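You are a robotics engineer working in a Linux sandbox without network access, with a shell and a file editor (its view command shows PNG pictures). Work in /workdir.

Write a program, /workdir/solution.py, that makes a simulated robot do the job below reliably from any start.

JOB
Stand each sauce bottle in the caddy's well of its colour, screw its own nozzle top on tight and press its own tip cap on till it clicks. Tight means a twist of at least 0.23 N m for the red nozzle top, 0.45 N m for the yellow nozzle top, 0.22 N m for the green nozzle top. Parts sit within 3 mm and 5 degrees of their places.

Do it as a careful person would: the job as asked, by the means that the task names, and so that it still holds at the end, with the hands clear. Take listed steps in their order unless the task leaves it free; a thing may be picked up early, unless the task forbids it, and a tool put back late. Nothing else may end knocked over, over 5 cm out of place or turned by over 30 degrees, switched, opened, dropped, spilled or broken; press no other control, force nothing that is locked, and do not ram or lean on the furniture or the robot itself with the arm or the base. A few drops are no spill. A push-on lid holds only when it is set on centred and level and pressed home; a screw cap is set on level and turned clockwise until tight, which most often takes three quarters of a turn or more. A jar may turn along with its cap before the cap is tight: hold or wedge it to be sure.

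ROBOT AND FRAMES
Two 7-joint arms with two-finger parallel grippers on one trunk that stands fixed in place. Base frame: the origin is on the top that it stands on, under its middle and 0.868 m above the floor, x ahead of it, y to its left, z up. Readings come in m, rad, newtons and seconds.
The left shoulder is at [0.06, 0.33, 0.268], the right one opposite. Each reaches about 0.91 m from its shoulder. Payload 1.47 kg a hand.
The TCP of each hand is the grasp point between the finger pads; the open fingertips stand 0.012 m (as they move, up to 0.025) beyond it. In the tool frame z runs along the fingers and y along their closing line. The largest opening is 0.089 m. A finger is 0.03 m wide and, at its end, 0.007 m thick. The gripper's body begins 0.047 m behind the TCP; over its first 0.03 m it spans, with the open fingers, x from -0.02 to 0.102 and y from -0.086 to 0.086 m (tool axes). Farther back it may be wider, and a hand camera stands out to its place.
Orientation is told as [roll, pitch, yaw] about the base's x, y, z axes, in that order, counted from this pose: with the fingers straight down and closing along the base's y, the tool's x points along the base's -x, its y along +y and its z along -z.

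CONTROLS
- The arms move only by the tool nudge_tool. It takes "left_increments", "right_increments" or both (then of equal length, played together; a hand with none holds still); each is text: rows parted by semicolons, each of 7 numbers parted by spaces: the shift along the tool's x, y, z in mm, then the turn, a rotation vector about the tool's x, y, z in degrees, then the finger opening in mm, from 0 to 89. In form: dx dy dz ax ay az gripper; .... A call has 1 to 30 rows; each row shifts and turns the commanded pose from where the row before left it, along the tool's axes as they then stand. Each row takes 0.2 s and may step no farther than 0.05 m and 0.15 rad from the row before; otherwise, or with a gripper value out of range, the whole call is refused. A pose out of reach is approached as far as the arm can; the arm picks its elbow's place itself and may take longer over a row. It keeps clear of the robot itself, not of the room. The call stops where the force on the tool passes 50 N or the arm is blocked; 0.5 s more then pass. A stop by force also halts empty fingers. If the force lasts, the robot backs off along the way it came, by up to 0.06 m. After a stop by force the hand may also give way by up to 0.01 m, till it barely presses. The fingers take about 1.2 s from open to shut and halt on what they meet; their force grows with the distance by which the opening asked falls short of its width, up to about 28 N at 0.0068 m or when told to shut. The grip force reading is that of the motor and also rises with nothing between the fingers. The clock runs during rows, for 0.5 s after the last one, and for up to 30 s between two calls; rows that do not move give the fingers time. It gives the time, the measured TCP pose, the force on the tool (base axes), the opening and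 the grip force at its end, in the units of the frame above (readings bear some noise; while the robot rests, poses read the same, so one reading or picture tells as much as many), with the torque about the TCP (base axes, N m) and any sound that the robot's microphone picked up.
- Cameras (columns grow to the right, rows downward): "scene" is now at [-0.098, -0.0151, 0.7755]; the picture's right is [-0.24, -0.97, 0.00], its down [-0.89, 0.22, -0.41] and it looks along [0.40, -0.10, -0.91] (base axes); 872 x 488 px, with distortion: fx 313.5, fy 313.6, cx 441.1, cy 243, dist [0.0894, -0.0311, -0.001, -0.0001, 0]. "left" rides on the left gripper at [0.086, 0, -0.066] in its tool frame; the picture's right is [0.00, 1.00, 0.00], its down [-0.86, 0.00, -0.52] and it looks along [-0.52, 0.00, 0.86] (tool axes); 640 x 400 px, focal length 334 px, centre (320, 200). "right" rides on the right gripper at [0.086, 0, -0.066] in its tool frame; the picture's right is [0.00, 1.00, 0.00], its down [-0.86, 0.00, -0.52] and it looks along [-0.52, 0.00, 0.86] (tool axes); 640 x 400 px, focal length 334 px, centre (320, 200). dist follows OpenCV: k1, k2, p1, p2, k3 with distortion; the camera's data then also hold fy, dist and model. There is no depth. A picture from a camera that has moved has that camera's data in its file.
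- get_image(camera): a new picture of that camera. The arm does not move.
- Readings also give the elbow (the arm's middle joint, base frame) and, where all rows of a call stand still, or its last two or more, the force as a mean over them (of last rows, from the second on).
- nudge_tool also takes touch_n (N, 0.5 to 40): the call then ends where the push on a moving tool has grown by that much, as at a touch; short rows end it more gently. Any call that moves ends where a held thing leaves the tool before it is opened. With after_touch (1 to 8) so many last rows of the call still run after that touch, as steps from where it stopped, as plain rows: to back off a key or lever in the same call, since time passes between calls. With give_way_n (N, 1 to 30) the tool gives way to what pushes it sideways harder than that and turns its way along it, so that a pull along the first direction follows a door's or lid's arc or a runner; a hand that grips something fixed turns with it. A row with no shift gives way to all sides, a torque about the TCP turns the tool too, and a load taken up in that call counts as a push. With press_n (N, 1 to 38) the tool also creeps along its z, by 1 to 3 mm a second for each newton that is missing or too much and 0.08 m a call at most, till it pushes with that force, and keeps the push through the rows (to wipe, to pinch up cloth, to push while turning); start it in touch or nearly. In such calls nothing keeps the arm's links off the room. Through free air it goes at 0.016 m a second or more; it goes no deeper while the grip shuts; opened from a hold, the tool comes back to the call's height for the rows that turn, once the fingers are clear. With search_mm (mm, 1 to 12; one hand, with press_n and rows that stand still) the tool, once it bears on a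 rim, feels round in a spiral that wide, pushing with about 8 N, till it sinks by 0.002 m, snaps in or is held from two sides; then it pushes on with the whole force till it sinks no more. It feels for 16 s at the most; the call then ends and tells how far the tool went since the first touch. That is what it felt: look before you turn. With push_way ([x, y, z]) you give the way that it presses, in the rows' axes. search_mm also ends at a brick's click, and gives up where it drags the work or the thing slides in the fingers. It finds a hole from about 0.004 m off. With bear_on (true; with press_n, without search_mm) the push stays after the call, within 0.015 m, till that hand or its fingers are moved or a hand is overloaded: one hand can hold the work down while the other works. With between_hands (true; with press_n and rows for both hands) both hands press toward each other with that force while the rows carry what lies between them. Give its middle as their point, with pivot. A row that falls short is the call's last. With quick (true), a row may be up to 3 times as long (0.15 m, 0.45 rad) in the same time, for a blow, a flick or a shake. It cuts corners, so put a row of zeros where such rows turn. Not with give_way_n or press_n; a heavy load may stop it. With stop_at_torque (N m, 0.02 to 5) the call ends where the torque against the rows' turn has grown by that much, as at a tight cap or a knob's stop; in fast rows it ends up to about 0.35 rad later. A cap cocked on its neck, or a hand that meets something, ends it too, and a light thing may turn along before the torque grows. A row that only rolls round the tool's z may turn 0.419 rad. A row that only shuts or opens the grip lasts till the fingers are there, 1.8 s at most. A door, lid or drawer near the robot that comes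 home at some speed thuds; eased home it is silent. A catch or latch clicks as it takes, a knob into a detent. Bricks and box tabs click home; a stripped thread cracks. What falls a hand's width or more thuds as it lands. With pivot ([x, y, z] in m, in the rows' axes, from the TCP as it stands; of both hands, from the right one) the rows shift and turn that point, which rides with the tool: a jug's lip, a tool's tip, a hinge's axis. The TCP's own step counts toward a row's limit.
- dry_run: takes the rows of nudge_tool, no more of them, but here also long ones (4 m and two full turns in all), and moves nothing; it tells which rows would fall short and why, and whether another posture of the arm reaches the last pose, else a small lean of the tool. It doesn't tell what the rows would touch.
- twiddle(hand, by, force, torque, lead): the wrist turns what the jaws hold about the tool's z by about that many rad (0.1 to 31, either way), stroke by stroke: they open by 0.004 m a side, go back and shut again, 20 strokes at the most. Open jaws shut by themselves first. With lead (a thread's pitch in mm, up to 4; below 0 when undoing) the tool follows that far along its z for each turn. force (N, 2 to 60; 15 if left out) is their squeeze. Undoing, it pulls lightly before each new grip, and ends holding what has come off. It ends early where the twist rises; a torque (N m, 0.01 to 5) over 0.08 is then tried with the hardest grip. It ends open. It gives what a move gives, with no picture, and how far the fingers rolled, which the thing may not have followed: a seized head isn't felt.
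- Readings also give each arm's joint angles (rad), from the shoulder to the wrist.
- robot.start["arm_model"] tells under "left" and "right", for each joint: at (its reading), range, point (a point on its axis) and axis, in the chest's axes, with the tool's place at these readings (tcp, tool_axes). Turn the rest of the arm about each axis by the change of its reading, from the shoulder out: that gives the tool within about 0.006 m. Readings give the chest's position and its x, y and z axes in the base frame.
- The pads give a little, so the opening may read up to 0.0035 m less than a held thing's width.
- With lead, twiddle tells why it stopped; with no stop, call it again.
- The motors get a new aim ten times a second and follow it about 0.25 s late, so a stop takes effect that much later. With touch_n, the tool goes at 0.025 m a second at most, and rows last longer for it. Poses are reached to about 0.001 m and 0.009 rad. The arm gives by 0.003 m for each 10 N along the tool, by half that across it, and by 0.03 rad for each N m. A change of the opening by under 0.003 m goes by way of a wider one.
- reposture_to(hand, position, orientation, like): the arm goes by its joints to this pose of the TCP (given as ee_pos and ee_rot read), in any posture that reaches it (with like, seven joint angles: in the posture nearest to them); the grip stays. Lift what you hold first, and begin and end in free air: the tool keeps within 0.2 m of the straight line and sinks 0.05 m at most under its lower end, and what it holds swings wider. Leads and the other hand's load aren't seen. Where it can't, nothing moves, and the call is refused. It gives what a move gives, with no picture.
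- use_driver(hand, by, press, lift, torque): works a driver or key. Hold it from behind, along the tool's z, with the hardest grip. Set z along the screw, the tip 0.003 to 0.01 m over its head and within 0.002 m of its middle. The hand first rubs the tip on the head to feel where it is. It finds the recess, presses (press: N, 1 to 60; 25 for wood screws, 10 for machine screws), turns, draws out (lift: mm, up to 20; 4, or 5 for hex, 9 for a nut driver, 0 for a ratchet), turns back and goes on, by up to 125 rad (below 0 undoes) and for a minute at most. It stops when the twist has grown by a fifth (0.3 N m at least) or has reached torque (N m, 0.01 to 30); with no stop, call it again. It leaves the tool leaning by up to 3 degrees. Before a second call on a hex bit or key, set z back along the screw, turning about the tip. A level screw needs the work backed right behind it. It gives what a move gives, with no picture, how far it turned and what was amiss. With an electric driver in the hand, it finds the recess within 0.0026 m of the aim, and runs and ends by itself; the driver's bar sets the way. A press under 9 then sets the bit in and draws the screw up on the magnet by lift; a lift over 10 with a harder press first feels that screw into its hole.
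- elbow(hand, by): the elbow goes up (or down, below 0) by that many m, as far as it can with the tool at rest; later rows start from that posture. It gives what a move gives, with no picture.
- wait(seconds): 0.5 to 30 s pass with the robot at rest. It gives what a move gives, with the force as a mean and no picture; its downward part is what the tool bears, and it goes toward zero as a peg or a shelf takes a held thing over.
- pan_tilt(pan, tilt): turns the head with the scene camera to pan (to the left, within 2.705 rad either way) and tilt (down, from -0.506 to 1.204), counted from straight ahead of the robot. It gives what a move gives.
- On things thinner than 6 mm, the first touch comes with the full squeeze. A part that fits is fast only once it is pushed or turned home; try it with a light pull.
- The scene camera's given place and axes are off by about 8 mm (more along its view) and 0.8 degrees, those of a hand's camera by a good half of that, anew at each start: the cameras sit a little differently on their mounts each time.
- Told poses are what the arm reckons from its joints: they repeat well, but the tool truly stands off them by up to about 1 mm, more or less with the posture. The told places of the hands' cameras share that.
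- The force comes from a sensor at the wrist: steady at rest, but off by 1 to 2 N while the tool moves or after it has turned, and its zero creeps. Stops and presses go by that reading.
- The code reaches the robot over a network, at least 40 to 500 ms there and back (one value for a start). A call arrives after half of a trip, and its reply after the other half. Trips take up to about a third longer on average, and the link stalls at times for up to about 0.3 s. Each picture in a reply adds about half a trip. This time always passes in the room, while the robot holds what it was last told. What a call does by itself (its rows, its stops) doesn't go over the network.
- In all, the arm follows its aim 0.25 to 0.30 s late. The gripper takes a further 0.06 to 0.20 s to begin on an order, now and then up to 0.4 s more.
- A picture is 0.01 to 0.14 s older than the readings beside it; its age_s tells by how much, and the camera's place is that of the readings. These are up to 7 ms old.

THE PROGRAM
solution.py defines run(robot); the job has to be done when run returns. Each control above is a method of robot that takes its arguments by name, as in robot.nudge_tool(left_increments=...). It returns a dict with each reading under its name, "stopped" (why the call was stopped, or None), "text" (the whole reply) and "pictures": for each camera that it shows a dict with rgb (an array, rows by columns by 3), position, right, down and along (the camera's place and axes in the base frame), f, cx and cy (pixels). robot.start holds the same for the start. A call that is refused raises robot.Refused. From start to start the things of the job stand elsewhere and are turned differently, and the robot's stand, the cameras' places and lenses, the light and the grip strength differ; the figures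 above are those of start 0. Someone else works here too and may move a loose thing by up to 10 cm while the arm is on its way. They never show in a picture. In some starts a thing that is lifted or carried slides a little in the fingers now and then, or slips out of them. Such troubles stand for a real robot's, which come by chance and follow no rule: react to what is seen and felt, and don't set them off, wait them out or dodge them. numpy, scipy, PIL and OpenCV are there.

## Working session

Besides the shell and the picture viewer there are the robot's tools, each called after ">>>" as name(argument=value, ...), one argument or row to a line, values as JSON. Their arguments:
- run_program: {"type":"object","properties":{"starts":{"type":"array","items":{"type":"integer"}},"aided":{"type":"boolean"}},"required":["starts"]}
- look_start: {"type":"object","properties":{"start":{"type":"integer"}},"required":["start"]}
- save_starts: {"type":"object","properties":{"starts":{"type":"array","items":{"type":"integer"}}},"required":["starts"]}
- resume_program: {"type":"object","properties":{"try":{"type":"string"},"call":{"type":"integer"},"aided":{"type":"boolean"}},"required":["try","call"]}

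Start 0 reads:
t: 0.0
left_ee_pos: [0.4611, -0.0398, 0.254]
left_ee_rot: [0.0, 0.0, -0.002]
left_force: [0.0, 0.0, 0.0]
left_ft_torque: [0.0, 0.0, 0.0]
left_width: 0.0888
left_grip_force: 0.1
left_joint angles: [0.546, 0.244, 0.227, 1.667, -0.058, 1.237, -2.358]
left_elbow: [0.1569, 0.2568, 0.54]
right_ee_pos: [0.068, -0.7302, 0.3154]
right_ee_rot: [0.002, 0.0, -0.002]
right_force: [0.0, 0.0, 0.0]
right_ft_torque: [0.0, 0.0, 0.0]
right_width: 0.0888
right_grip_force: 0.3
right_joint angles: [-1.529, -0.267, -0.019, 2.066, -0.005, 1.342, 1.599]
right_elbow: [0.0579, -0.3029, 0.5651]
chest position: [-0.0001, -0.0, 0.2681]
chest axes: [[1.0, -0.0002, 0.0], [0.0002, 1.0, 0.0], [0.0, 0.0, 1.0]]
head pan, tilt: [-0.239, 1.15]
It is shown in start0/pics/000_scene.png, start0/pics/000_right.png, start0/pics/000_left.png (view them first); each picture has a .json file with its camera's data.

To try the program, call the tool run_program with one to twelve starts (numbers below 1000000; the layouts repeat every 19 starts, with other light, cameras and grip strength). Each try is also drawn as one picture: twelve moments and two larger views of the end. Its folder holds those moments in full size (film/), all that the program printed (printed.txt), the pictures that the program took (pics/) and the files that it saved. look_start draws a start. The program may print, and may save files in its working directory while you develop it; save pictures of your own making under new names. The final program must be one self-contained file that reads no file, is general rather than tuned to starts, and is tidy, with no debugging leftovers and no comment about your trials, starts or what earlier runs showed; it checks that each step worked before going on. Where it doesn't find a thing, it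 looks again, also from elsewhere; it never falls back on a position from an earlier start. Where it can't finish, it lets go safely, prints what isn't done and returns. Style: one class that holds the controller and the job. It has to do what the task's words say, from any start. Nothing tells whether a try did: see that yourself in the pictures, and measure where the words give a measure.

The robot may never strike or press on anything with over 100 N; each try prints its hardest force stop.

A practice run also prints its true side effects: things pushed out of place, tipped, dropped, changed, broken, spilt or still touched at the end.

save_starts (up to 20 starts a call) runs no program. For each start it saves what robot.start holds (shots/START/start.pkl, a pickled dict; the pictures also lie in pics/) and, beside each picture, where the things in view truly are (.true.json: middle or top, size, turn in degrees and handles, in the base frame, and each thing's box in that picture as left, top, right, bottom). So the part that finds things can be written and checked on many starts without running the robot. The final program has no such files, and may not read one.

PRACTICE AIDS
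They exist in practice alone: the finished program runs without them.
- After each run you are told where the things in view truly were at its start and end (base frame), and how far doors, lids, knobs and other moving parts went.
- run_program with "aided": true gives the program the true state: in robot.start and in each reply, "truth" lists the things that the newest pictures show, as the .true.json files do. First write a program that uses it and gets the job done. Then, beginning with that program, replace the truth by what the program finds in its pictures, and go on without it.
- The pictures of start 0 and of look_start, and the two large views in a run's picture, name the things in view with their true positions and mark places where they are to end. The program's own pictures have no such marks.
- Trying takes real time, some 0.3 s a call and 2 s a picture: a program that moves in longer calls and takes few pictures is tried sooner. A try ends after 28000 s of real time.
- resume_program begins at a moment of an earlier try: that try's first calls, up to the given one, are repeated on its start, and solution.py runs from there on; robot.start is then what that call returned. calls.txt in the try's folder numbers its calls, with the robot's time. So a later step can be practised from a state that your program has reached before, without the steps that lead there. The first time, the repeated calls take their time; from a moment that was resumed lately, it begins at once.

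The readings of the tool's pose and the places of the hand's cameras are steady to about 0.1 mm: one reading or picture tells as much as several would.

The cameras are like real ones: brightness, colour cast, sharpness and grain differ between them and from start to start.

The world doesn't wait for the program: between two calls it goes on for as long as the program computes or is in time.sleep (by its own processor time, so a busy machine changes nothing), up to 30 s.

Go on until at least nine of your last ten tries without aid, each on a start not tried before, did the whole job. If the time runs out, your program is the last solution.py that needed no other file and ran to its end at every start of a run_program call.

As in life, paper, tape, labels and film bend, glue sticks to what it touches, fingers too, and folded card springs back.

```bash
cd /workdir; ls -laR . | head -50; cat start0/pics/*.json; nproc; free -g; python3 -c "import cv2, scipy, numpy; print(cv2.__version__, scipy.__version__, numpy.__version__)"
```

```text
.:
total 16
drwxr-xr-x  4 agent agent 4096 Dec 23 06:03 .
drwxr-xr-x 22 root  root  4096 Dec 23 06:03 ..
drwxr-xr-x  2 agent agent 4096 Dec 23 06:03 pics
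drwxr-xr-x  3 agent agent 4096 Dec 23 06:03 start0

./pics:
total 8
drwxr-xr-x 2 agent agent 4096 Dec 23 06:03 .
drwxr-xr-x 4 agent agent 4096 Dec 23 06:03 ..

./start0:
total 12
drwxr-xr-x 3 agent agent 4096 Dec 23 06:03 .
drwxr-xr-x 4 agent agent 4096 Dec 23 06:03 ..
drwxr-xr-x 2 agent agent 4096 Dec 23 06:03 pics

./start0/pics:
total 1264
drwxr-xr-x 2 agent agent   4096 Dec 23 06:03 .
drwxr-xr-x 3 agent agent   4096 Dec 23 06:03 ..
-rw-r--r-- 1 agent agent    194 Jan  1  1970 000_left.json
-rw-r--r-- 1 agent agent 330698 Jan  1  1970 000_left.png
-rw-r--r-- 1 agent agent    195 Jan  1  1970 000_right.json
-rw-r--r-- 1 agent agent 344161 Jan  1  1970 000_right.png
-rw-r--r-- 1 agent agent    278 Jan  1  1970 000_scene.json
-rw-r--r-- 1 agent agent 591772 Jan  1  1970 000_scene.png
{"position": [0.3745, -0.0393, 0.3196], "right": [0.0008, 1.0, 0.0018], "down": [0.8554, -0.0015, 0.518], "along": [0.518, 0.0012, -0.8554], "f": 334.4, "cx": 320.0, "cy": 200.0, "age_s": 0.103}{"position": [-0.0189, -0.73, 0.3819], "right": [0.0018, 1.0, 0.0021], "down": [0.8556, -0.0026, 0.5176], "along": [0.5176, 0.0008, -0.8556], "f": 334.4, "cx": 320.0, "cy": 200.0, "age_s": 0.095}{"position": [-0.098, -0.0151, 0.7755], "right": [-0.237, -0.9715, 0.0], "down": [-0.8868, 0.2163, -0.4084], "along": [0.3968, -0.0968, -0.9128], "f": 313.5, "cx": 441.1, "cy": 243.0, "fy": 313.6, "dist": [0.0894, -0.0311, -0.001, -0.0001, 0], "model": "radial", "age_s": 0.095}2
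               total        used        free      shared  buff/cache   available
Mem:               3           0           3           0           0           3
Swap:              0           0           0
4.12.0 1.16.1 2.3.5
```

View /workdir/start0/pics/000_scene.png

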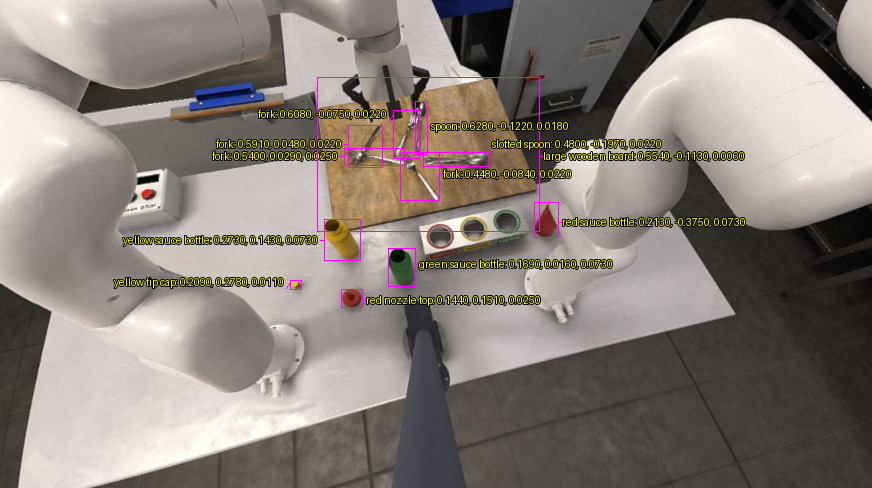

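View /workdir/start0/pics/000_left.png

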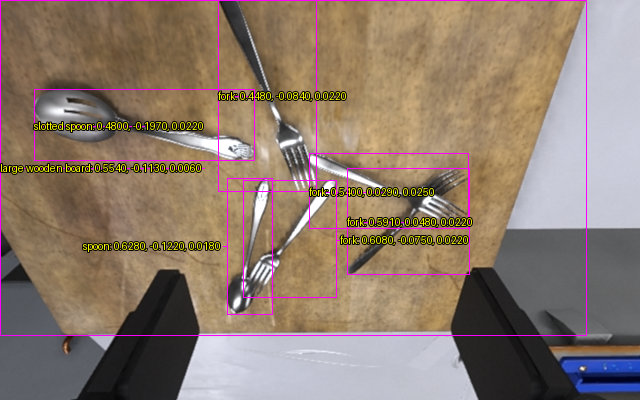

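View /workdir/start0/pics/000_right.png

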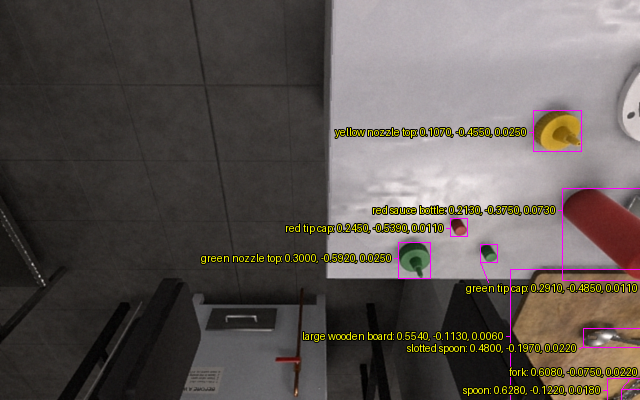

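>>> save_starts(
  starts=[0,1,2,3,4,5,6,7,8,9,10,11,12,13,14,15,16,17,18],
)

```text
shots/0: start.pkl, pics/000_scene.true.json, pics/000_right.true.json, pics/000_left.true.json
shots/1: start.pkl, pics/000_scene.true.json, pics/000_right.true.json, pics/000_left.true.json
shots/2: start.pkl, pics/000_scene.true.json, pics/000_right.true.json, pics/000_left.true.json
shots/3: start.pkl, pics/000_scene.true.json, pics/000_right.true.json, pics/000_left.true.json
shots/4: start.pkl, pics/000_scene.true.json, pics/000_right.true.json, pics/000_left.true.json
shots/5: start.pkl, pics/000_scene.true.json, pics/000_right.true.json, pics/000_left.true.json
shots/6: start.pkl, pics/000_scene.true.json, pics/000_right.true.json, pics/000_left.true.json
shots/7: start.pkl, pics/000_scene.true.json, pics/000_right.true.json, pics/000_left.true.json
shots/8: start.pkl, pics/000_scene.true.json, pics/000_right.true.json, pics/000_left.true.json
shots/9: start.pkl, pics/000_scene.true.json, pics/000_right.true.json, pics/000_left.true.json
shots/10: start.pkl, pics/000_scene.true.json, pics/000_right.true.json, pics/000_left.true.json
shots/11: start.pkl, pics/000_scene.true.json, pics/000_right.true.json, pics/000_left.true.json
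shots/12: start.pkl, pics/000_scene.true.json, pics/000_right.true.json, pics/000_left.true.json
shots/13: start.pkl, pics/000_scene.true.json, pics/000_right.true.json, pics/000_left.true.json
shots/14: start.pkl, pics/000_scene.true.json, pics/000_right.true.json, pics/000_left.true.json
shots/15: start.pkl, pics/000_scene.true.json, pics/000_right.true.json, pics/000_left.true.json
shots/16: start.pkl, pics/000_scene.true.json, pics/000_right.true.json, pics/000_left.true.json
shots/17: start.pkl, pics/000_scene.true.json, pics/000_right.true.json, pics/000_left.true.json
shots/18: start.pkl, pics/000_scene.true.json, pics/000_right.true.json, pics/000_left.true.json
```

```bash
cd /workdir; ls shots/0 shots/0/pics; cat shots/0/pics/000_scene.true.json; echo; cat shots/0/pics/000_right.true.json; echo; python3 -c "
import pickle
d=pickle.load(open('shots/0/start.pkl','rb'))
for k,v in d.items():
    if k=='pictures':
        for c,p in v.items(): print(c,{a:(b if a!='rgb' else b.shape) for a,b in p.items()})
    else: print(k,repr(v))
"
```

```text
shots/0:
pics
start.pkl

shots/0/pics:
000_left.json
000_left.png
000_left.true.json
000_right.json
000_right.png
000_right.true.json
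000_scene.json
000_scene.png
000_scene.true.json
{"time_s": 0.0, "things": [{"name": "red sauce bottle", "centre": [0.213, -0.375, 0.073], "size": [0.052, 0.052, 0.145], "yaw": -3.0, "tilt": 0, "foot_top_z": [0.0, 0.145], "box": [534, 202, 558, 237]}, {"name": "yellow sauce bottle", "centre": [0.273, 0.143, 0.073], "size": [0.052, 0.052, 0.145], "yaw": -67.0, "tilt": 0, "foot_top_z": [0.0, 0.145], "box": [324, 219, 360, 260]}, {"name": "green sauce bottle", "centre": [0.169, 0.016, 0.073], "size": [0.052, 0.052, 0.145], "yaw": 105.0, "tilt": 0, "foot_top_z": [0.0, 0.145], "box": [388, 248, 415, 286]}, {"name": "red nozzle top", "centre": [0.144, 0.151, 0.025], "size": [0.043, 0.043, 0.05], "yaw": 10.0, "tilt": 0, "foot_top_z": [0.0, 0.05], "box": [341, 289, 362, 307]}, {"name": "red tip cap", "centre": [0.245, -0.539, 0.011], "size": [0.017, 0.017, 0.021], "yaw": -161.0, "tilt": 0, "foot_top_z": [0.0, 0.021]}, {"name": "yellow nozzle top", "centre": [0.107, -0.455, 0.025], "size": [0.043, 0.043, 0.05], "yaw": 124.0, "tilt": 0, "foot_top_z": [0.0, 0.05]}, {"name": "yellow tip cap", "centre": [0.209, 0.278, 0.011], "size": [0.017, 0.017, 0.021], "yaw": 6.0, "tilt": 0, "foot_top_z": [0.0, 0.021], "box": [290, 280, 301, 289]}, {"name": "green nozzle top", "centre": [0.3, -0.592, 0.025], "size": [0.043, 0.043, 0.05], "yaw": 170.0, "tilt": 0, "foot_top_z": [0.0, 0.05]}, {"name": "green tip cap", "centre": [0.291, -0.485, 0.011], "size": [0.017, 0.017, 0.021], "yaw": -85.0, "tilt": 0, "foot_top_z": [0.0, 0.021]}, {"name": "fork", "centre": [0.448, -0.084, 0.022], "size": [0.182, 0.025, 0.02], "yaw": 20.0, "tilt": 0, "foot_top_z": [0.012, 0.032], "box": [400, 152, 439, 200]}, {"name": "fork", "centre": [0.54, 0.029, 0.025], "size": [0.171, 0.023, 0.02], "yaw": 68.0, "tilt": 4, "foot_top_z":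 [0.012, 0.039], "box": [344, 148, 404, 165]}, {"name": "large wooden board", "centre": [0.554, -0.113, 0.006], "size": [0.574, 0.449, 0.012], "yaw": -90.0, "tilt": 0, "foot_top_z": [0.0, 0.012], "box": [317, 77, 539, 231]}, {"name": "fork", "centre": [0.591, 0.048, 0.022], "size": [0.178, 0.024, 0.02], "yaw": 144.0, "tilt": 1, "foot_top_z": [0.012, 0.032], "box": [348, 125, 382, 167]}, {"name": "fork", "centre": [0.608, -0.075, 0.022], "size": [0.177, 0.024, 0.02], "yaw": -34.0, "tilt": 0, "foot_top_z": [0.012, 0.032], "box": [393, 110, 419, 158]}, {"name": "slotted spoon", "centre": [0.48, -0.197, 0.022], "size": [0.188, 0.048, 0.02], "yaw": -105.0, "tilt": 0, "foot_top_z": [0.011, 0.033], "box": [423, 152, 488, 166]}, {"name": "spoon", "centre": [0.628, -0.122, 0.018], "size": [0.2, 0.034, 0.012], "yaw": -15.0, "tilt": 0, "foot_top_z": [0.011, 0.024], "box": [415, 101, 427, 154]}]}
{"time_s": 0.0, "things": [{"name": "red sauce bottle", "centre": [0.213, -0.375, 0.073], "size": [0.052, 0.052, 0.145], "yaw": -3.0, "tilt": 0, "foot_top_z": [0.0, 0.145], "box": [562, 188, 640, 280]}, {"name": "yellow sauce bottle", "centre": [0.273, 0.143, 0.073], "size": [0.052, 0.052, 0.145], "yaw": -67.0, "tilt": 0, "foot_top_z": [0.0, 0.145]}, {"name": "green sauce bottle", "centre": [0.169, 0.016, 0.073], "size": [0.052, 0.052, 0.145], "yaw": 105.0, "tilt": 0, "foot_top_z": [0.0, 0.145]}, {"name": "red nozzle top", "centre": [0.144, 0.151, 0.025], "size": [0.043, 0.043, 0.05], "yaw": 10.0, "tilt": 0, "foot_top_z": [0.0, 0.05]}, {"name": "red tip cap", "centre": [0.245, -0.539, 0.011], "size": [0.017, 0.017, 0.021], "yaw": -161.0, "tilt": 0, "foot_top_z": [0.0, 0.021], "box": [450, 218, 467, 236]}, {"name": "yellow nozzle top", "centre": [0.107, -0.455, 0.025], "size": [0.043, 0.043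, 0.05], "yaw": 124.0, "tilt": 0, "foot_top_z": [0.0, 0.05], "box": [533, 110, 581, 151]}, {"name": "yellow tip cap", "centre": [0.209, 0.278, 0.011], "size": [0.017, 0.017, 0.021], "yaw": 6.0, "tilt": 0, "foot_top_z": [0.0, 0.021]}, {"name": "green nozzle top", "centre": [0.3, -0.592, 0.025], "size": [0.043, 0.043, 0.05], "yaw": 170.0, "tilt": 0, "foot_top_z": [0.0, 0.05], "box": [398, 242, 430, 278]}, {"name": "green tip cap", "centre": [0.291, -0.485, 0.011], "size": [0.017, 0.017, 0.021], "yaw": -85.0, "tilt": 0, "foot_top_z": [0.0, 0.021], "box": [480, 244, 497, 262]}, {"name": "fork", "centre": [0.448, -0.084, 0.022], "size": [0.182, 0.025, 0.02], "yaw": 20.0, "tilt": 0, "foot_top_z": [0.012, 0.032]}, {"name": "fork", "centre": [0.54, 0.029, 0.025], "size": [0.171, 0.023, 0.02], "yaw": 68.0, "tilt": 4, "foot_top_z": [0.012, 0.039]}, {"name": "large wooden board", "centre": [0.554, -0.113, 0.006], "size": [0.574, 0.449, 0.012], "yaw": -90.0, "tilt": 0, "foot_top_z": [0.0, 0.012], "box": [510, 269, 640, 400]}, {"name": "fork", "centre": [0.591, 0.048, 0.022], "size": [0.178, 0.024, 0.02], "yaw": 144.0, "tilt": 1, "foot_top_z": [0.012, 0.032]}, {"name": "fork", "centre": [0.608, -0.075, 0.022], "size": [0.177, 0.024, 0.02], "yaw": -34.0, "tilt": 0, "foot_top_z": [0.012, 0.032], "box": [621, 389, 640, 400]}, {"name": "slotted spoon", "centre": [0.48, -0.197, 0.022], "size": [0.188, 0.048, 0.02], "yaw": -105.0, "tilt": 0, "foot_top_z": [0.011, 0.033], "box": [583, 328, 640, 347]}, {"name": "spoon", "centre": [0.628, -0.122, 0.018], "size": [0.2, 0.034, 0.012], "yaw": -15.0, "tilt": 0, "foot_top_z": [0.011, 0.024], "box": [607, 378, 640, 400]}]}
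stopped None
text 't: 0.0\nleft_ee_pos: [0.4611, -0.0398, 0.254]\nleft_ee_rot: [0.0, 0.0, -0.002]\nleft_force: [0.0, 0.0, 0.0]\nleft_ft_torque: [0.0, 0.0, 0.0]\nleft_width: 0.0888\nleft_grip_force: 0.1\nleft_joint angles: [0.546, 0.244, 0.227, 1.667, -0.058, 1.237, -2.358]\nleft_elbow: [0.1569, 0.2568, 0.54]\nright_ee_pos: [0.068, -0.7302, 0.3154]\nright_ee_rot: [0.002, 0.0, -0.002]\nright_force: [0.0, 0.0, 0.0]\nright_ft_torque: [0.0, 0.0, 0.0]\nright_width: 0.0888\nright_grip_force: 0.3\nright_joint angles: [-1.529, -0.267, -0.019, 2.066, -0.005, 1.342, 1.599]\nright_elbow: [0.0579, -0.3029, 0.5651]\nchest position: [-0.0001, -0.0, 0.2681]\nchest axes: [[1.0, -0.0002, 0.0], [0.0002, 1.0, 0.0], [0.0, 0.0, 1.0]]\nhead pan, tilt: [-0.239, 1.15]'
t 0.0
left_ee_pos [0.4611, -0.0398, 0.254]
left_ee_rot [0.0, 0.0, -0.002]
left_force [0.0, 0.0, 0.0]
left_ft_torque [0.0, 0.0, 0.0]
left_width 0.0888
left_grip_force 0.1
left_joint angles [0.546, 0.244, 0.227, 1.667, -0.058, 1.237, -2.358]
left_elbow [0.1569, 0.2568, 0.54]
right_ee_pos [0.068, -0.7302, 0.3154]
right_ee_rot [0.002, 0.0, -0.002]
right_force [0.0, 0.0, 0.0]
right_ft_torque [0.0, 0.0, 0.0]
right_width 0.0888
right_grip_force 0.3
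right_joint angles [-1.529, -0.267, -0.019, 2.066, -0.005, 1.342, 1.599]
right_elbow [0.0579, -0.3029, 0.5651]
chest position [-0.0001, -0.0, 0.2681]
chest axes [[1.0, -0.0002, 0.0], [0.0002, 1.0, 0.0], [0.0, 0.0, 1.0]]
head pan, tilt [-0.239, 1.15]
scene {'position': array([-0.098 , -0.0151,  0.7755]), 'right': array([-0.237 , -0.9715,  0.    ]), 'down': array([-0.8868,  0.2163, -0.4084]), 'along': array([ 0.3968, -0.0968, -0.9128]), 'f': 313.5, 'cx': 441.1, 'cy': 243.0, 'fy': 313.6, 'dist': array([ 0.0894, -0.0311, -0.001 , -0.0001,  0.    ]), 'model': 'radial', 'age_s': 0.095, 'rgb': (488, 872, 3)}
right {'position': array([-0.0189, -0.73  ,  0.3819]), 'right': array([0.0018, 1.    , 0.0021]), 'down': array([ 0.8556, -0.0026,  0.5176]), 'along': array([ 5.176e-01,  8.000e-04, -8.556e-01]), 'f': 334.4, 'cx': 320.0, 'cy': 200.0, 'age_s': 0.095, 'rgb': (400, 640, 3)}
left {'position': array([ 0.3745, -0.0393,  0.3196]), 'right': array([8.0e-04, 1.0e+00, 1.8e-03]), 'down': array([ 0.8554, -0.0015,  0.518 ]), 'along': array([ 0.518 ,  0.0012, -0.8554]), 'f': 334.4, 'cx': 320.0, 'cy': 200.0, 'age_s': 0.103, 'rgb': (400, 640, 3)}
arm_model {'left': {'at': [0.54629, 0.2447, 0.22602, 1.66661, -0.05812, 1.23691, -2.35794], 'range': [[-3.05433, 3.05433], [-2.02458, 2.05949], [-3.05433, 3.05433], [-0.05236, 3.15905], [-3.05433, 3.05433], [-1.65806, 3.10669], [-3.05433, 3.05433]], 'point': [[0.06, 0.33, 0.0], [0.06, 0.33, 0.0], [0.1206, 0.2931, 0.2843], [0.1569, 0.2573, 0.2719], [0.407, 0.0139, 0.2328], [0.407, 0.0139, 0.2328], [0.4608, -0.0398, 0.1357]], 'axis': [[0.0, 0.0, -1.0], [0.5195, 0.8545, 0.0], [-0.2069, 0.1258, -0.9702], [0.6921, 0.7198, -0.0543], [-0.6685, 0.6676, 0.3278], [0.7068, 0.7075, 0.0007], [-0.0004, -0.0005, 1.0]], 'slides': [False, False, False, False, False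, False, False], 'tcp': [0.4609, -0.0397, -0.0141], 'tool_axes': [[-1.0, 0.0013, -0.0004], [0.0013, 1.0, 0.0005], [0.0004, 0.0005, -1.0]]}, 'right': {'at': [-1.52926, -0.26686, -0.01833, 2.06664, -0.00506, 1.34286, 1.59785], 'range': [[-3.05433, 3.05433], [-2.02458, 2.05949], [-3.05433, 3.05433], [-0.05236, 3.15905], [-3.05433, 3.05433], [-1.65806, 3.10669], [-3.05433, 3.05433]], 'point': [[0.06, -0.33, 0.0], [0.06, -0.33, 0.0], [0.0568, -0.2528, 0.2827], [0.0579, -0.3034, 0.2965], [0.0663, -0.6545, 0.2943], [0.0663, -0.6545, 0.2943], [0.0682, -0.7303, 0.1972]], 'axis': [[0.0, 0.0, 1.0], [0.9991, 0.0415, 0.0], [-0.011, 0.2636, 0.9646], [0.9997, 0.0238, 0.0049], [0.0243, -0.9736, -0.2269], [0.9997, 0.0249, 0.0], [0.0, 0.0009, -1.0]], 'slides': [False, False, False, False, False, False, False], 'tcp': [0.0682, -0.7302, 0.0474], 'tool_axes': [[-1.0, 0.0022, 0.0], [0.0022, 1.0, 0.0009], [0.0, 0.0009, -1.0]]}}
```

```bash
cd /workdir; mkdir -p work; cat > work/ov.py <<'E'
import json,pickle,cv2,numpy as np
ims=[]
for s in range(19):
    d=pickle.load(open(f'shots/{s}/start.pkl','rb'))
    T={}
    for c in ['scene','left','right']:
        for t in json.load(open(f'shots/{s}/pics/000_{c}.true.json'))['things']:
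            T[(t['name'],tuple(t['centre']))]=t
    print('---',s,d['left_ee_pos'],d['left_ee_rot'],d['right_ee_pos'],d['right_ee_rot'],d['head pan, tilt'],d['chest position'],d['pictures']['scene']['position'])
    print('   ','; '.join(f"{t['name'].replace(' sauce','').replace(' nozzle','').replace(' tip','')} {t['centre'][0]:.2f},{t['centre'][1]:.2f}" + (f" z{t['foot_top_z'][0]}" if t['foot_top_z'][0]!=0 else '')+(f" tilt{t['tilt']}" if t['tilt'] else '') for t in T.values() if any(k in t['name'] for k in ['red','yellow','green'])))
    print('   other:',[ (t['name']) for t in T.values() if not any(k in t['name'] for k in ['red','yellow','green'])])
    print('   sizes',{tuple(t['size']) for t in T.values() if any(k in t['name'] for k in ['red','yellow','green'])})
    ims.append(d['pictures']['scene']['rgb'][:,:,::-1])
for k in range(0,19,4):
    g=ims[k:k+4]
    while len(g)<4:g.append(g[0]*0)
    cv2.imwrite(f'work/ov{k//4}.png',np.vstack([np.hstack(g[:2]),np.hstack(g[2:])]))
E
python3 work/ov.py
```

```text
--- 0 [0.4611, -0.0398, 0.254] [0.0, 0.0, -0.002] [0.068, -0.7302, 0.3154] [0.002, 0.0, -0.002] [-0.239, 1.15] [-0.0001, -0.0, 0.2681] [-0.098  -0.0151  0.7755]
    red bottle 0.21,-0.38; yellow bottle 0.27,0.14; green bottle 0.17,0.02; red top 0.14,0.15; red cap 0.24,-0.54; yellow top 0.11,-0.46; yellow cap 0.21,0.28; green top 0.30,-0.59; green cap 0.29,-0.48
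   other: ['fork', 'fork', 'large wooden board', 'fork', 'fork', 'slotted spoon', 'spoon']
   sizes {(0.052, 0.052, 0.145), (0.017, 0.017, 0.021), (0.043, 0.043, 0.05)}
--- 1 [0.4575, -0.0712, 0.232] [0.0, 0.0, 0.0] [0.0685, -0.7307, 0.3618] [0.0, 0.0, 0.002] [-0.464, 1.072] [-0.0001, 0.0001, 0.2679] [-0.0973 -0.0313  0.7808]
    red bottle 0.29,-0.53; yellow bottle 0.15,-0.21; green bottle 0.13,-0.10; red top 0.34,0.09; red cap 0.22,-0.60; yellow top 0.08,-0.49; yellow cap 0.34,-0.14; green top 0.17,-0.39; green cap 0.28,-0.64
   other: ['fork', 'fork', 'fork', 'large wooden board', 'fork', 'slotted spoon', 'bottle caddy']
   sizes {(0.052, 0.052, 0.145), (0.017, 0.017, 0.021), (0.043, 0.043, 0.05)}
--- 2 [0.3848, -0.0719, 0.308] [0.0, 0.0, 0.0] [0.0682, -0.7303, 0.2784] [0.0, 0.0, 0.0] [-0.677, 1.068] [-0.0, -0.0, 0.268] [-0.1052 -0.044   0.781 ]
    red bottle 0.23,-0.54; yellow bottle 0.30,-0.12; green bottle 0.22,0.09; red top 0.23,-0.08; red cap 0.27,-0.63; yellow top 0.18,-0.41; yellow cap 0.18,-0.27; green top 0.23,-0.74; green cap 0.05,-0.57
   other: ['fork', 'fork', 'fork', 'bottle caddy', 'large wooden board', 'slotted spoon', 'fork']
   sizes {(0.052, 0.052, 0.145), (0.017, 0.017, 0.021), (0.043, 0.043, 0.05)}
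--- 3 [0.389, -0.0432, 0.2903] [0.0, 0.0, 0.0] [0.0692, -0.7308, 0.3269] [-0.002, -0.002, 0.001] [-0.494, 1.164] [0.0001, -0.0001, 0.268] [-0.1048 -0.0298  0.7746]
    red bottle 0.17,-0.20; yellow bottle 0.18,-0.10; green bottle 0.18,0.12; red top 0.23,0.04; red cap 0.17,-0.44; yellow top 0.22,-0.38; yellow cap 0.10,-0.09; green top 0.26,-0.46; green cap 0.35,-0.35
   other: ['fork', 'bottle caddy', 'fork', 'slotted spoon', 'large wooden board', 'fork', 'fork']
   sizes {(0.052, 0.052, 0.145), (0.017, 0.017, 0.021), (0.043, 0.043, 0.05)}
--- 4 [0.3833, -0.0777, 0.3094] [0.0, 0.002, 0.0] [0.0681, -0.7302, 0.3068] [0.002, 0.0, 0.0] [-0.248, 1.089] [-0.0, -0.0001, 0.2679] [-0.0933 -0.0168  0.7796]
    red bottle 0.33,-0.39; yellow bottle 0.14,-0.10; green bottle 0.39,0.23; red top 0.26,0.08; red cap 0.31,-0.53; yellow top 0.19,-0.46; yellow cap 0.17,-0.04; green top 0.18,-0.34; green cap 0.22,-0.57
   other: ['fork', 'bottle caddy', 'slotted spoon', 'fork', 'large wooden board', 'fork', 'fork']
   sizes {(0.052, 0.052, 0.145), (0.017, 0.017, 0.021), (0.043, 0.043, 0.05)}
--- 5 [0.3838, -0.0778, 0.3477] [-0.002, -0.002, 0.0] [0.0684, -0.7303, 0.2968] [0.0, 0.0, 0.0] [-0.377, 1.124] [-0.0, -0.0, 0.268] [-0.0986 -0.0243  0.7771]
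    red bottle 0.14,-0.18; yellow bottle 0.32,0.10; green bottle 0.16,0.13; red top 0.19,-0.06; red cap 0.17,-0.31; yellow top 0.21,-0.57; yellow cap 0.20,-0.26; green top 0.27,-0.70; green cap 0.27,-0.45
   other: ['fork', 'bottle caddy', 'fork', 'slotted spoon', 'large wooden board', 'fork', 'fork']
   sizes {(0.052, 0.052, 0.145), (0.017, 0.017, 0.021), (0.043, 0.043, 0.05)}
--- 6 [0.3834, -0.0768, 0.3207] [0.0, 0.002, 0.0] [0.068, -0.7305, 0.2569] [0.0, 0.0, 0.0] [-0.438, 1.075] [0.0001, -0.0, 0.268] [-0.0968 -0.0296  0.7805]
    red bottle 0.14,-0.24; yellow bottle 0.21,0.07; green bottle 0.26,0.15; red top 0.15,-0.09; red cap 0.17,-0.48; yellow top 0.25,-0.60; yellow cap 0.33,0.16; green top 0.36,-0.60; green cap 0.30,-0.51
   other: ['fork', 'bottle caddy', 'fork', 'slotted spoon', 'large wooden board', 'fork', 'fork']
   sizes {(0.052, 0.052, 0.145), (0.017, 0.017, 0.021), (0.043, 0.043, 0.05)}
--- 7 [0.4625, -0.0171, 0.3398] [0.0, 0.0, 0.0] [0.0684, -0.7303, 0.2973] [0.001, 0.0, 0.0] [-1.065, 1.197] [-0.0001, 0.0, 0.268] [-0.1309 -0.0524  0.7726]
    red bottle 0.33,-0.52; yellow bottle 0.08,-0.08; green bottle 0.19,-0.09; red top 0.29,-0.12; red cap 0.18,-0.42; yellow top 0.13,-0.75; yellow cap 0.22,0.03; green top 0.18,-0.59; green cap 0.26,-0.59
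   other: ['fork', 'fork', 'fork', 'fork', 'large wooden board']
   sizes {(0.052, 0.052, 0.145), (0.017, 0.017, 0.021), (0.043, 0.043, 0.05)}
--- 8 [0.3858, -0.0693, 0.3076] [-0.002, -0.001, 0.0] [0.0684, -0.7302, 0.2643] [0.0, 0.0, 0.0] [-0.349, 1.091] [0.0001, -0.0001, 0.2682] [-0.0955 -0.0234  0.7794]
    red bottle 0.31,-0.46; yellow bottle 0.29,-0.05; green bottle 0.19,-0.22; red top 0.09,0.06; red cap 0.25,-0.55; yellow top 0.34,-0.60; yellow cap 0.19,-0.13; green top 0.18,-0.33; green cap 0.19,-0.44
   other: ['fork', 'fork', 'bottle caddy', 'fork', 'large wooden board', 'slotted spoon', 'fork']
   sizes {(0.052, 0.052, 0.145), (0.017, 0.017, 0.021), (0.043, 0.043, 0.05)}
--- 9 [0.4617, -0.0247, 0.3503] [0.0, 0.0, -0.002] [0.186, -0.7103, 0.2703] [-0.002, 0.0, 0.0] [-0.714, 1.058] [0.0002, -0.0001, 0.268] [-0.1063 -0.0466  0.7817]
    red bottle 0.31,-0.42; yellow bottle 0.07,-0.12; green bottle 0.16,-0.15; red top 0.13,0.07; red cap 0.37,-0.55; yellow top 0.14,-0.24; yellow cap 0.18,-0.06; green top 0.30,-0.64; green cap 0.18,-0.37
   other: ['fork', 'fork', 'fork', 'large wooden board', 'fork', 'slotted spoon', 'bottle caddy']
   sizes {(0.052, 0.052, 0.145), (0.017, 0.017, 0.021), (0.043, 0.043, 0.05)}
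--- 10 [0.3904, -0.0325, 0.3315] [0.002, 0.002, 0.002] [0.186, -0.7102, 0.2691] [0.0, 0.0, 0.0] [-1.016, 1.089] [-0.0001, -0.0002, 0.2679] [-0.1238 -0.0583  0.7795]
    red bottle 0.18,-0.21; yellow bottle 0.13,-0.03; green bottle 0.23,-0.03; red top 0.32,-0.03; red cap 0.29,-0.54; yellow top 0.15,-0.62; yellow cap 0.16,0.07; green top 0.39,-0.53; green cap 0.21,-0.34
   other: ['fork', 'fork', 'bottle caddy', 'fork', 'large wooden board', 'slotted spoon', 'fork']
   sizes {(0.052, 0.052, 0.145), (0.017, 0.017, 0.021), (0.043, 0.043, 0.05)}
--- 11 [0.4619, -0.0311, 0.2741] [0.0, 0.0, 0.0] [0.0685, -0.7304, 0.2875] [0.0, 0.0, 0.0] [-0.365, 1.107] [0.0002, 0.0002, 0.268] [-0.097  -0.024   0.7783]
    red bottle 0.17,-0.21; yellow bottle 0.15,-0.12; green bottle 0.33,0.06; red top 0.23,0.04; red cap 0.19,-0.52; yellow top 0.26,-0.69; yellow cap 0.23,0.18; green top 0.31,-0.50; green cap 0.37,-0.52
   other: ['fork', 'fork', 'fork', 'large wooden board', 'fork', 'slotted spoon', 'bottle caddy']
   sizes {(0.052, 0.052, 0.145), (0.017, 0.017, 0.021), (0.043, 0.043, 0.05)}
--- 12 [0.4622, -0.0245, 0.3372] [0.0, 0.0, 0.0] [0.068, -0.7301, 0.2158] [0.002, 0.0, 0.0] [-0.384, 1.103] [-0.0001, -0.0002, 0.2679] [-0.0974 -0.0253  0.7785]
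    red bottle 0.33,-0.44; yellow bottle 0.33,-0.01; green bottle 0.15,-0.27; red top 0.15,0.07; yellow top 0.17,-0.34; yellow cap 0.30,0.09; green top 0.21,-0.46; green cap 0.10,-0.51
   other: ['fork', 'fork', 'fork', 'large wooden board', 'fork', 'slotted spoon', 'bottle caddy', 'spoon']
   sizes {(0.052, 0.052, 0.145), (0.017, 0.017, 0.021), (0.043, 0.043, 0.05)}
--- 13 [0.3876, -0.0588, 0.3353] [0.0, -0.002, 0.0] [0.0686, -0.7305, 0.2166] [0.0, 0.0, 0.002] [-0.496, 1.117] [-0.0001, -0.0001, 0.2679] [-0.1016 -0.0316  0.7776]
    red bottle 0.17,-0.34; yellow bottle 0.34,0.13; green bottle 0.13,-0.14; red top 0.17,0.09; red cap 0.32,-0.57; yellow cap 0.17,0.00; green top 0.11,-0.43; green cap 0.23,-0.45
   other: ['fork', 'bottle caddy', 'slotted spoon', 'fork', 'large wooden board', 'fork', 'fork', 'spoon']
   sizes {(0.052, 0.052, 0.145), (0.017, 0.017, 0.021), (0.043, 0.043, 0.05)}
--- 14 [0.3874, -0.0576, 0.3388] [0.0, 0.0, 0.0] [0.0682, -0.7304, 0.3156] [0.0, 0.0, 0.0] [-0.414, 1.161] [0.0001, 0.0001, 0.268] [-0.1022 -0.0253  0.7749]
    red bottle 0.22,-0.41; yellow bottle 0.13,0.09; green bottle 0.08,-0.07; red top 0.25,0.01; red cap 0.16,-0.26; yellow top 0.24,-0.54; yellow cap 0.15,-0.03; green top 0.12,-0.48; green cap 0.12,-0.63
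   other: ['fork', 'bottle caddy', 'fork', 'slotted spoon', 'fork', 'large wooden board', 'fork']
   sizes {(0.052, 0.052, 0.145), (0.017, 0.017, 0.021), (0.043, 0.043, 0.05)}
--- 15 [0.3876, -0.0541, 0.3014] [-0.002, -0.002, -0.002] [0.0677, -0.7305, 0.3392] [0.0, 0.0, 0.0] [-0.648, 1.031] [-0.0003, -0.0, 0.2679] [-0.1017 -0.044   0.7837]
    red bottle 0.05,-0.20; yellow bottle 0.25,0.09; green bottle 0.16,0.10; red top 0.11,-0.12; red cap 0.12,-0.24; yellow top 0.21,-0.55; yellow cap 0.17,-0.07; green top 0.27,-0.64; green cap 0.22,-0.63
   other: ['fork', 'fork', 'slotted spoon', 'bottle caddy', 'large wooden board', 'fork', 'fork']
   sizes {(0.052, 0.052, 0.145), (0.017, 0.017, 0.021), (0.043, 0.043, 0.05)}
--- 16 [0.4597, -0.0422, 0.2316] [0.0, 0.002, -0.002] [0.0681, -0.7297, 0.2151] [0.001, 0.0, -0.002] [-0.319, 1.173] [-0.0001, -0.0001, 0.2679] [-0.1011 -0.0195  0.7741]
    red bottle 0.25,-0.44; yellow bottle 0.30,0.00; green bottle 0.17,-0.31; red top 0.09,0.07; red cap 0.35,-0.42; yellow top 0.14,-0.53; yellow cap 0.29,0.12; green top 0.09,-0.43; green cap 0.35,-0.61
   other: ['fork', 'fork', 'fork', 'large wooden board', 'fork', 'slotted spoon', 'bottle caddy']
   sizes {(0.052, 0.052, 0.145), (0.017, 0.017, 0.021), (0.043, 0.043, 0.05)}
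--- 17 [0.3851, -0.0699, 0.3112] [0.0, 0.0, 0.0] [0.0682, -0.73, 0.3379] [0.002, 0.0, 0.0] [-0.185, 1.122] [-0.0001, -0.0001, 0.2678] [-0.0951 -0.0122  0.7773]
    red bottle 0.14,-0.20; yellow bottle 0.33,0.10; green bottle 0.18,0.01; red top 0.21,0.20; red cap 0.37,-0.50; yellow top 0.25,-0.52; yellow cap 0.35,0.18; green top 0.21,-0.43; green cap 0.17,-0.51
   other: ['fork', 'bottle caddy', 'fork', 'slotted spoon', 'large wooden board', 'fork', 'fork']
   sizes {(0.052, 0.052, 0.145), (0.017, 0.017, 0.021), (0.043, 0.043, 0.05)}
--- 18 [0.3873, -0.0536, 0.2779] [0.0, 0.0, 0.0] [0.0683, -0.7298, 0.2908] [0.001, 0.0, 0.002] [-0.806, 1.066] [0.0001, 0.0001, 0.2681] [-0.1112 -0.0508  0.7812]
    red bottle 0.26,-0.54; yellow bottle 0.32,-0.09; green bottle 0.23,-0.12; red top 0.26,0.09; red cap 0.32,-0.65; yellow top 0.17,-0.41; yellow cap 0.34,0.02; green top 0.26,-0.67; green cap 0.36,-0.70
   other: ['fork', 'fork', 'fork', 'bottle caddy', 'large wooden board', 'fork', 'slotted spoon']
   sizes {(0.052, 0.052, 0.145), (0.017, 0.017, 0.021), (0.043, 0.043, 0.05)}
```

View /workdir/work/ov0.png

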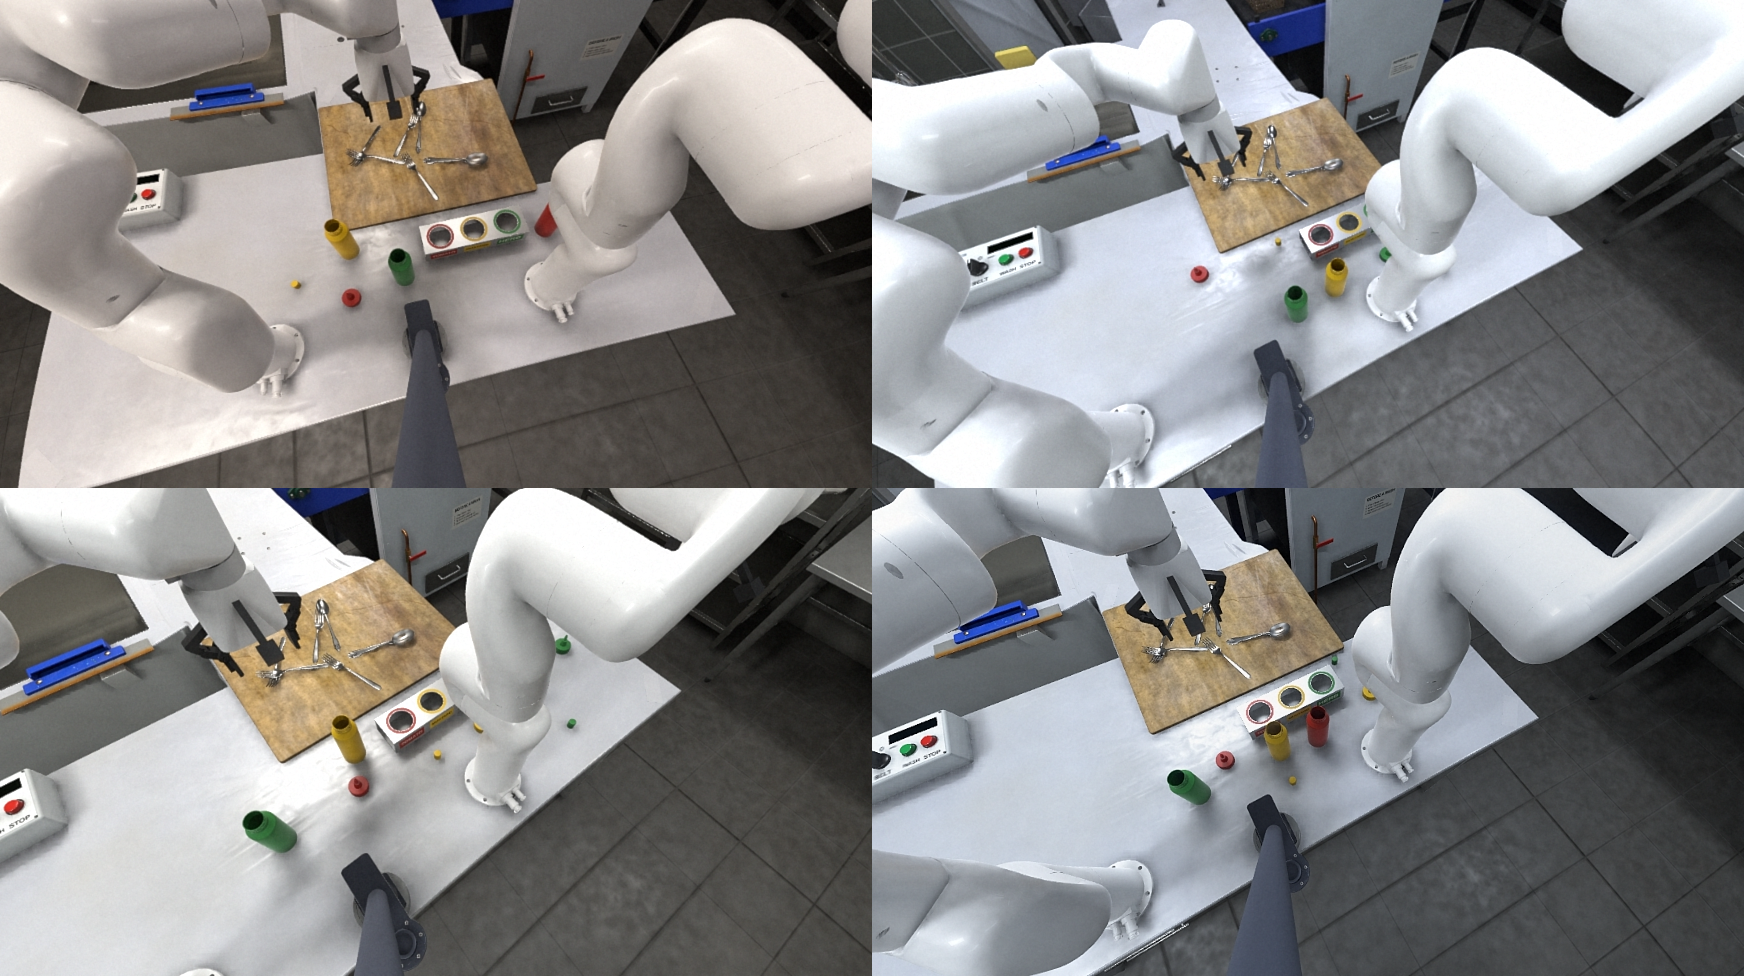

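View /workdir/work/ov1.png

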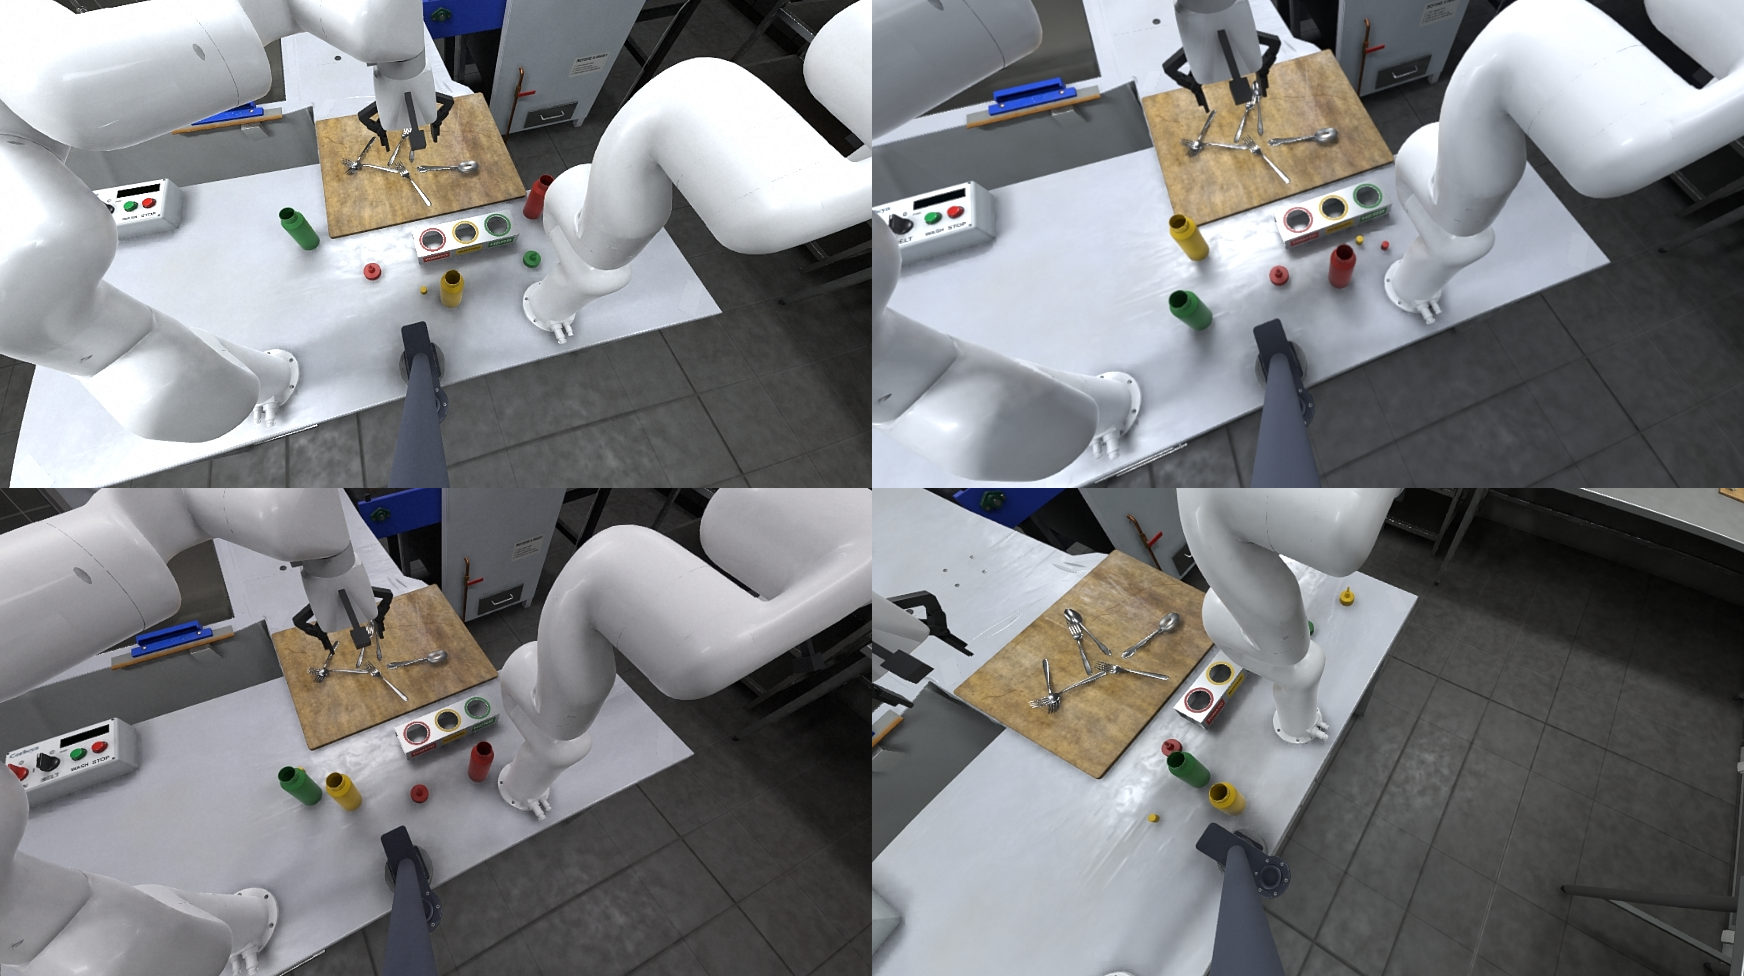

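```bash
cd /workdir; python3 - <<'E'
import json
for s in range(19):
    T={}
    for c in ['scene','left','right']:
        for t in json.load(open(f'shots/{s}/pics/000_{c}.true.json'))['things']:
            T[t['name']]=t
    print(s,T.get('bottle caddy'), T['large wooden board']['centre'],T['large wooden board']['yaw'])
E
```

```text
0 None [0.554, -0.113, 0.006] -90.0
1 {'name': 'bottle caddy', 'centre': [0.285, -0.33, 0.026], 'size': [0.27, 0.08, 0.052], 'yaw': -90.0, 'tilt': 0, 'foot_top_z': [0.0, 0.052], 'box': [490, 202, 640, 266]} [0.605, -0.263, 0.006] -90.0
2 {'name': 'bottle caddy', 'centre': [0.285, -0.33, 0.026], 'size': [0.27, 0.08, 0.052], 'yaw': -90.0, 'tilt': 0, 'foot_top_z': [0.0, 0.052], 'box': [526, 237, 640, 311]} [0.604, -0.263, 0.006] -90.0
3 {'name': 'bottle caddy', 'centre': [0.285, -0.18, 0.026], 'size': [0.27, 0.08, 0.052], 'yaw': -90.0, 'tilt': 0, 'foot_top_z': [0.0, 0.052], 'box': [590, 213, 640, 280]} [0.605, -0.113, 0.006] -90.0
4 {'name': 'bottle caddy', 'centre': [0.285, -0.18, 0.026], 'size': [0.27, 0.08, 0.052], 'yaw': -90.0, 'tilt': 0, 'foot_top_z': [0.0, 0.052], 'box': [607, 226, 640, 297]} [0.605, -0.113, 0.006] -90.0
5 {'name': 'bottle caddy', 'centre': [0.285, -0.23, 0.026], 'size': [0.27, 0.08, 0.052], 'yaw': -90.0, 'tilt': 0, 'foot_top_z': [0.0, 0.052], 'box': [572, 231, 640, 302]} [0.605, -0.163, 0.006] -90.0
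6 {'name': 'bottle caddy', 'centre': [0.285, -0.23, 0.026], 'size': [0.27, 0.08, 0.052], 'yaw': -90.0, 'tilt': 0, 'foot_top_z': [0.0, 0.052], 'box': [593, 254, 640, 332]} [0.604, -0.163, 0.006] -90.0
7 None [0.604, -0.263, 0.006] -90.0
8 {'name': 'bottle caddy', 'centre': [0.285, -0.28, 0.026], 'size': [0.27, 0.08, 0.052], 'yaw': -90.0, 'tilt': 0, 'foot_top_z': [0.0, 0.052], 'box': [563, 249, 640, 326]} [0.604, -0.213, 0.006] -90.0
9 {'name': 'bottle caddy', 'centre': [0.285, -0.23, 0.026], 'size': [0.27, 0.08, 0.052], 'yaw': -90.0, 'tilt': 0, 'foot_top_z': [0.0, 0.052], 'box': [613, 164, 640, 233]} [0.605, -0.163, 0.006] -90.0
10 {'name': 'bottle caddy', 'centre': [0.285, -0.23, 0.026], 'size': [0.27, 0.08, 0.052], 'yaw': -90.0, 'tilt': 0, 'foot_top_z': [0.0, 0.052], 'box': [606, 157, 640, 244]} [0.604, -0.163, 0.006] -90.0
11 {'name': 'bottle caddy', 'centre': [0.285, -0.23, 0.026], 'size': [0.27, 0.08, 0.052], 'yaw': -90.0, 'tilt': 0, 'foot_top_z': [0.0, 0.052], 'box': [580, 235, 640, 307]} [0.605, -0.163, 0.006] -90.0
12 {'name': 'bottle caddy', 'centre': [0.285, -0.23, 0.026], 'size': [0.27, 0.08, 0.052], 'yaw': -90.0, 'tilt': 0, 'foot_top_z': [0.0, 0.052], 'box': [617, 285, 640, 344]} [0.605, -0.163, 0.006] -90.0
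13 {'name': 'bottle caddy', 'centre': [0.285, -0.18, 0.026], 'size': [0.27, 0.08, 0.052], 'yaw': -90.0, 'tilt': 0, 'foot_top_z': [0.0, 0.052]} [0.605, -0.113, 0.006] -90.0
14 {'name': 'bottle caddy', 'centre': [0.285, -0.23, 0.026], 'size': [0.27, 0.08, 0.052], 'yaw': -90.0, 'tilt': 0, 'foot_top_z': [0.0, 0.052], 'box': [571, 220, 640, 289]} [0.604, -0.163, 0.006] -90.0
15 {'name': 'bottle caddy', 'centre': [0.235, -0.18, 0.026], 'size': [0.27, 0.08, 0.052], 'yaw': -90.0, 'tilt': 0, 'foot_top_z': [0.0, 0.052], 'box': [603, 182, 640, 251]} [0.554, -0.113, 0.006] -90.0
16 {'name': 'bottle caddy', 'centre': [0.285, -0.23, 0.026], 'size': [0.27, 0.08, 0.052], 'yaw': -90.0, 'tilt': 0, 'foot_top_z': [0.0, 0.052], 'box': [630, 275, 640, 299]} [0.605, -0.163, 0.006] -90.0
17 {'name': 'bottle caddy', 'centre': [0.285, -0.23, 0.026], 'size': [0.27, 0.08, 0.052], 'yaw': -90.0, 'tilt': 0, 'foot_top_z': [0.0, 0.052], 'box': [554, 218, 640, 283]} [0.605, -0.163, 0.006] -90.0
18 {'name': 'bottle caddy', 'centre': [0.285, -0.33, 0.026], 'size': [0.27, 0.08, 0.052], 'yaw': -90.0, 'tilt': 0, 'foot_top_z': [0.0, 0.052], 'box': [508, 232, 640, 305]} [0.605, -0.263, 0.006] -90.0
```

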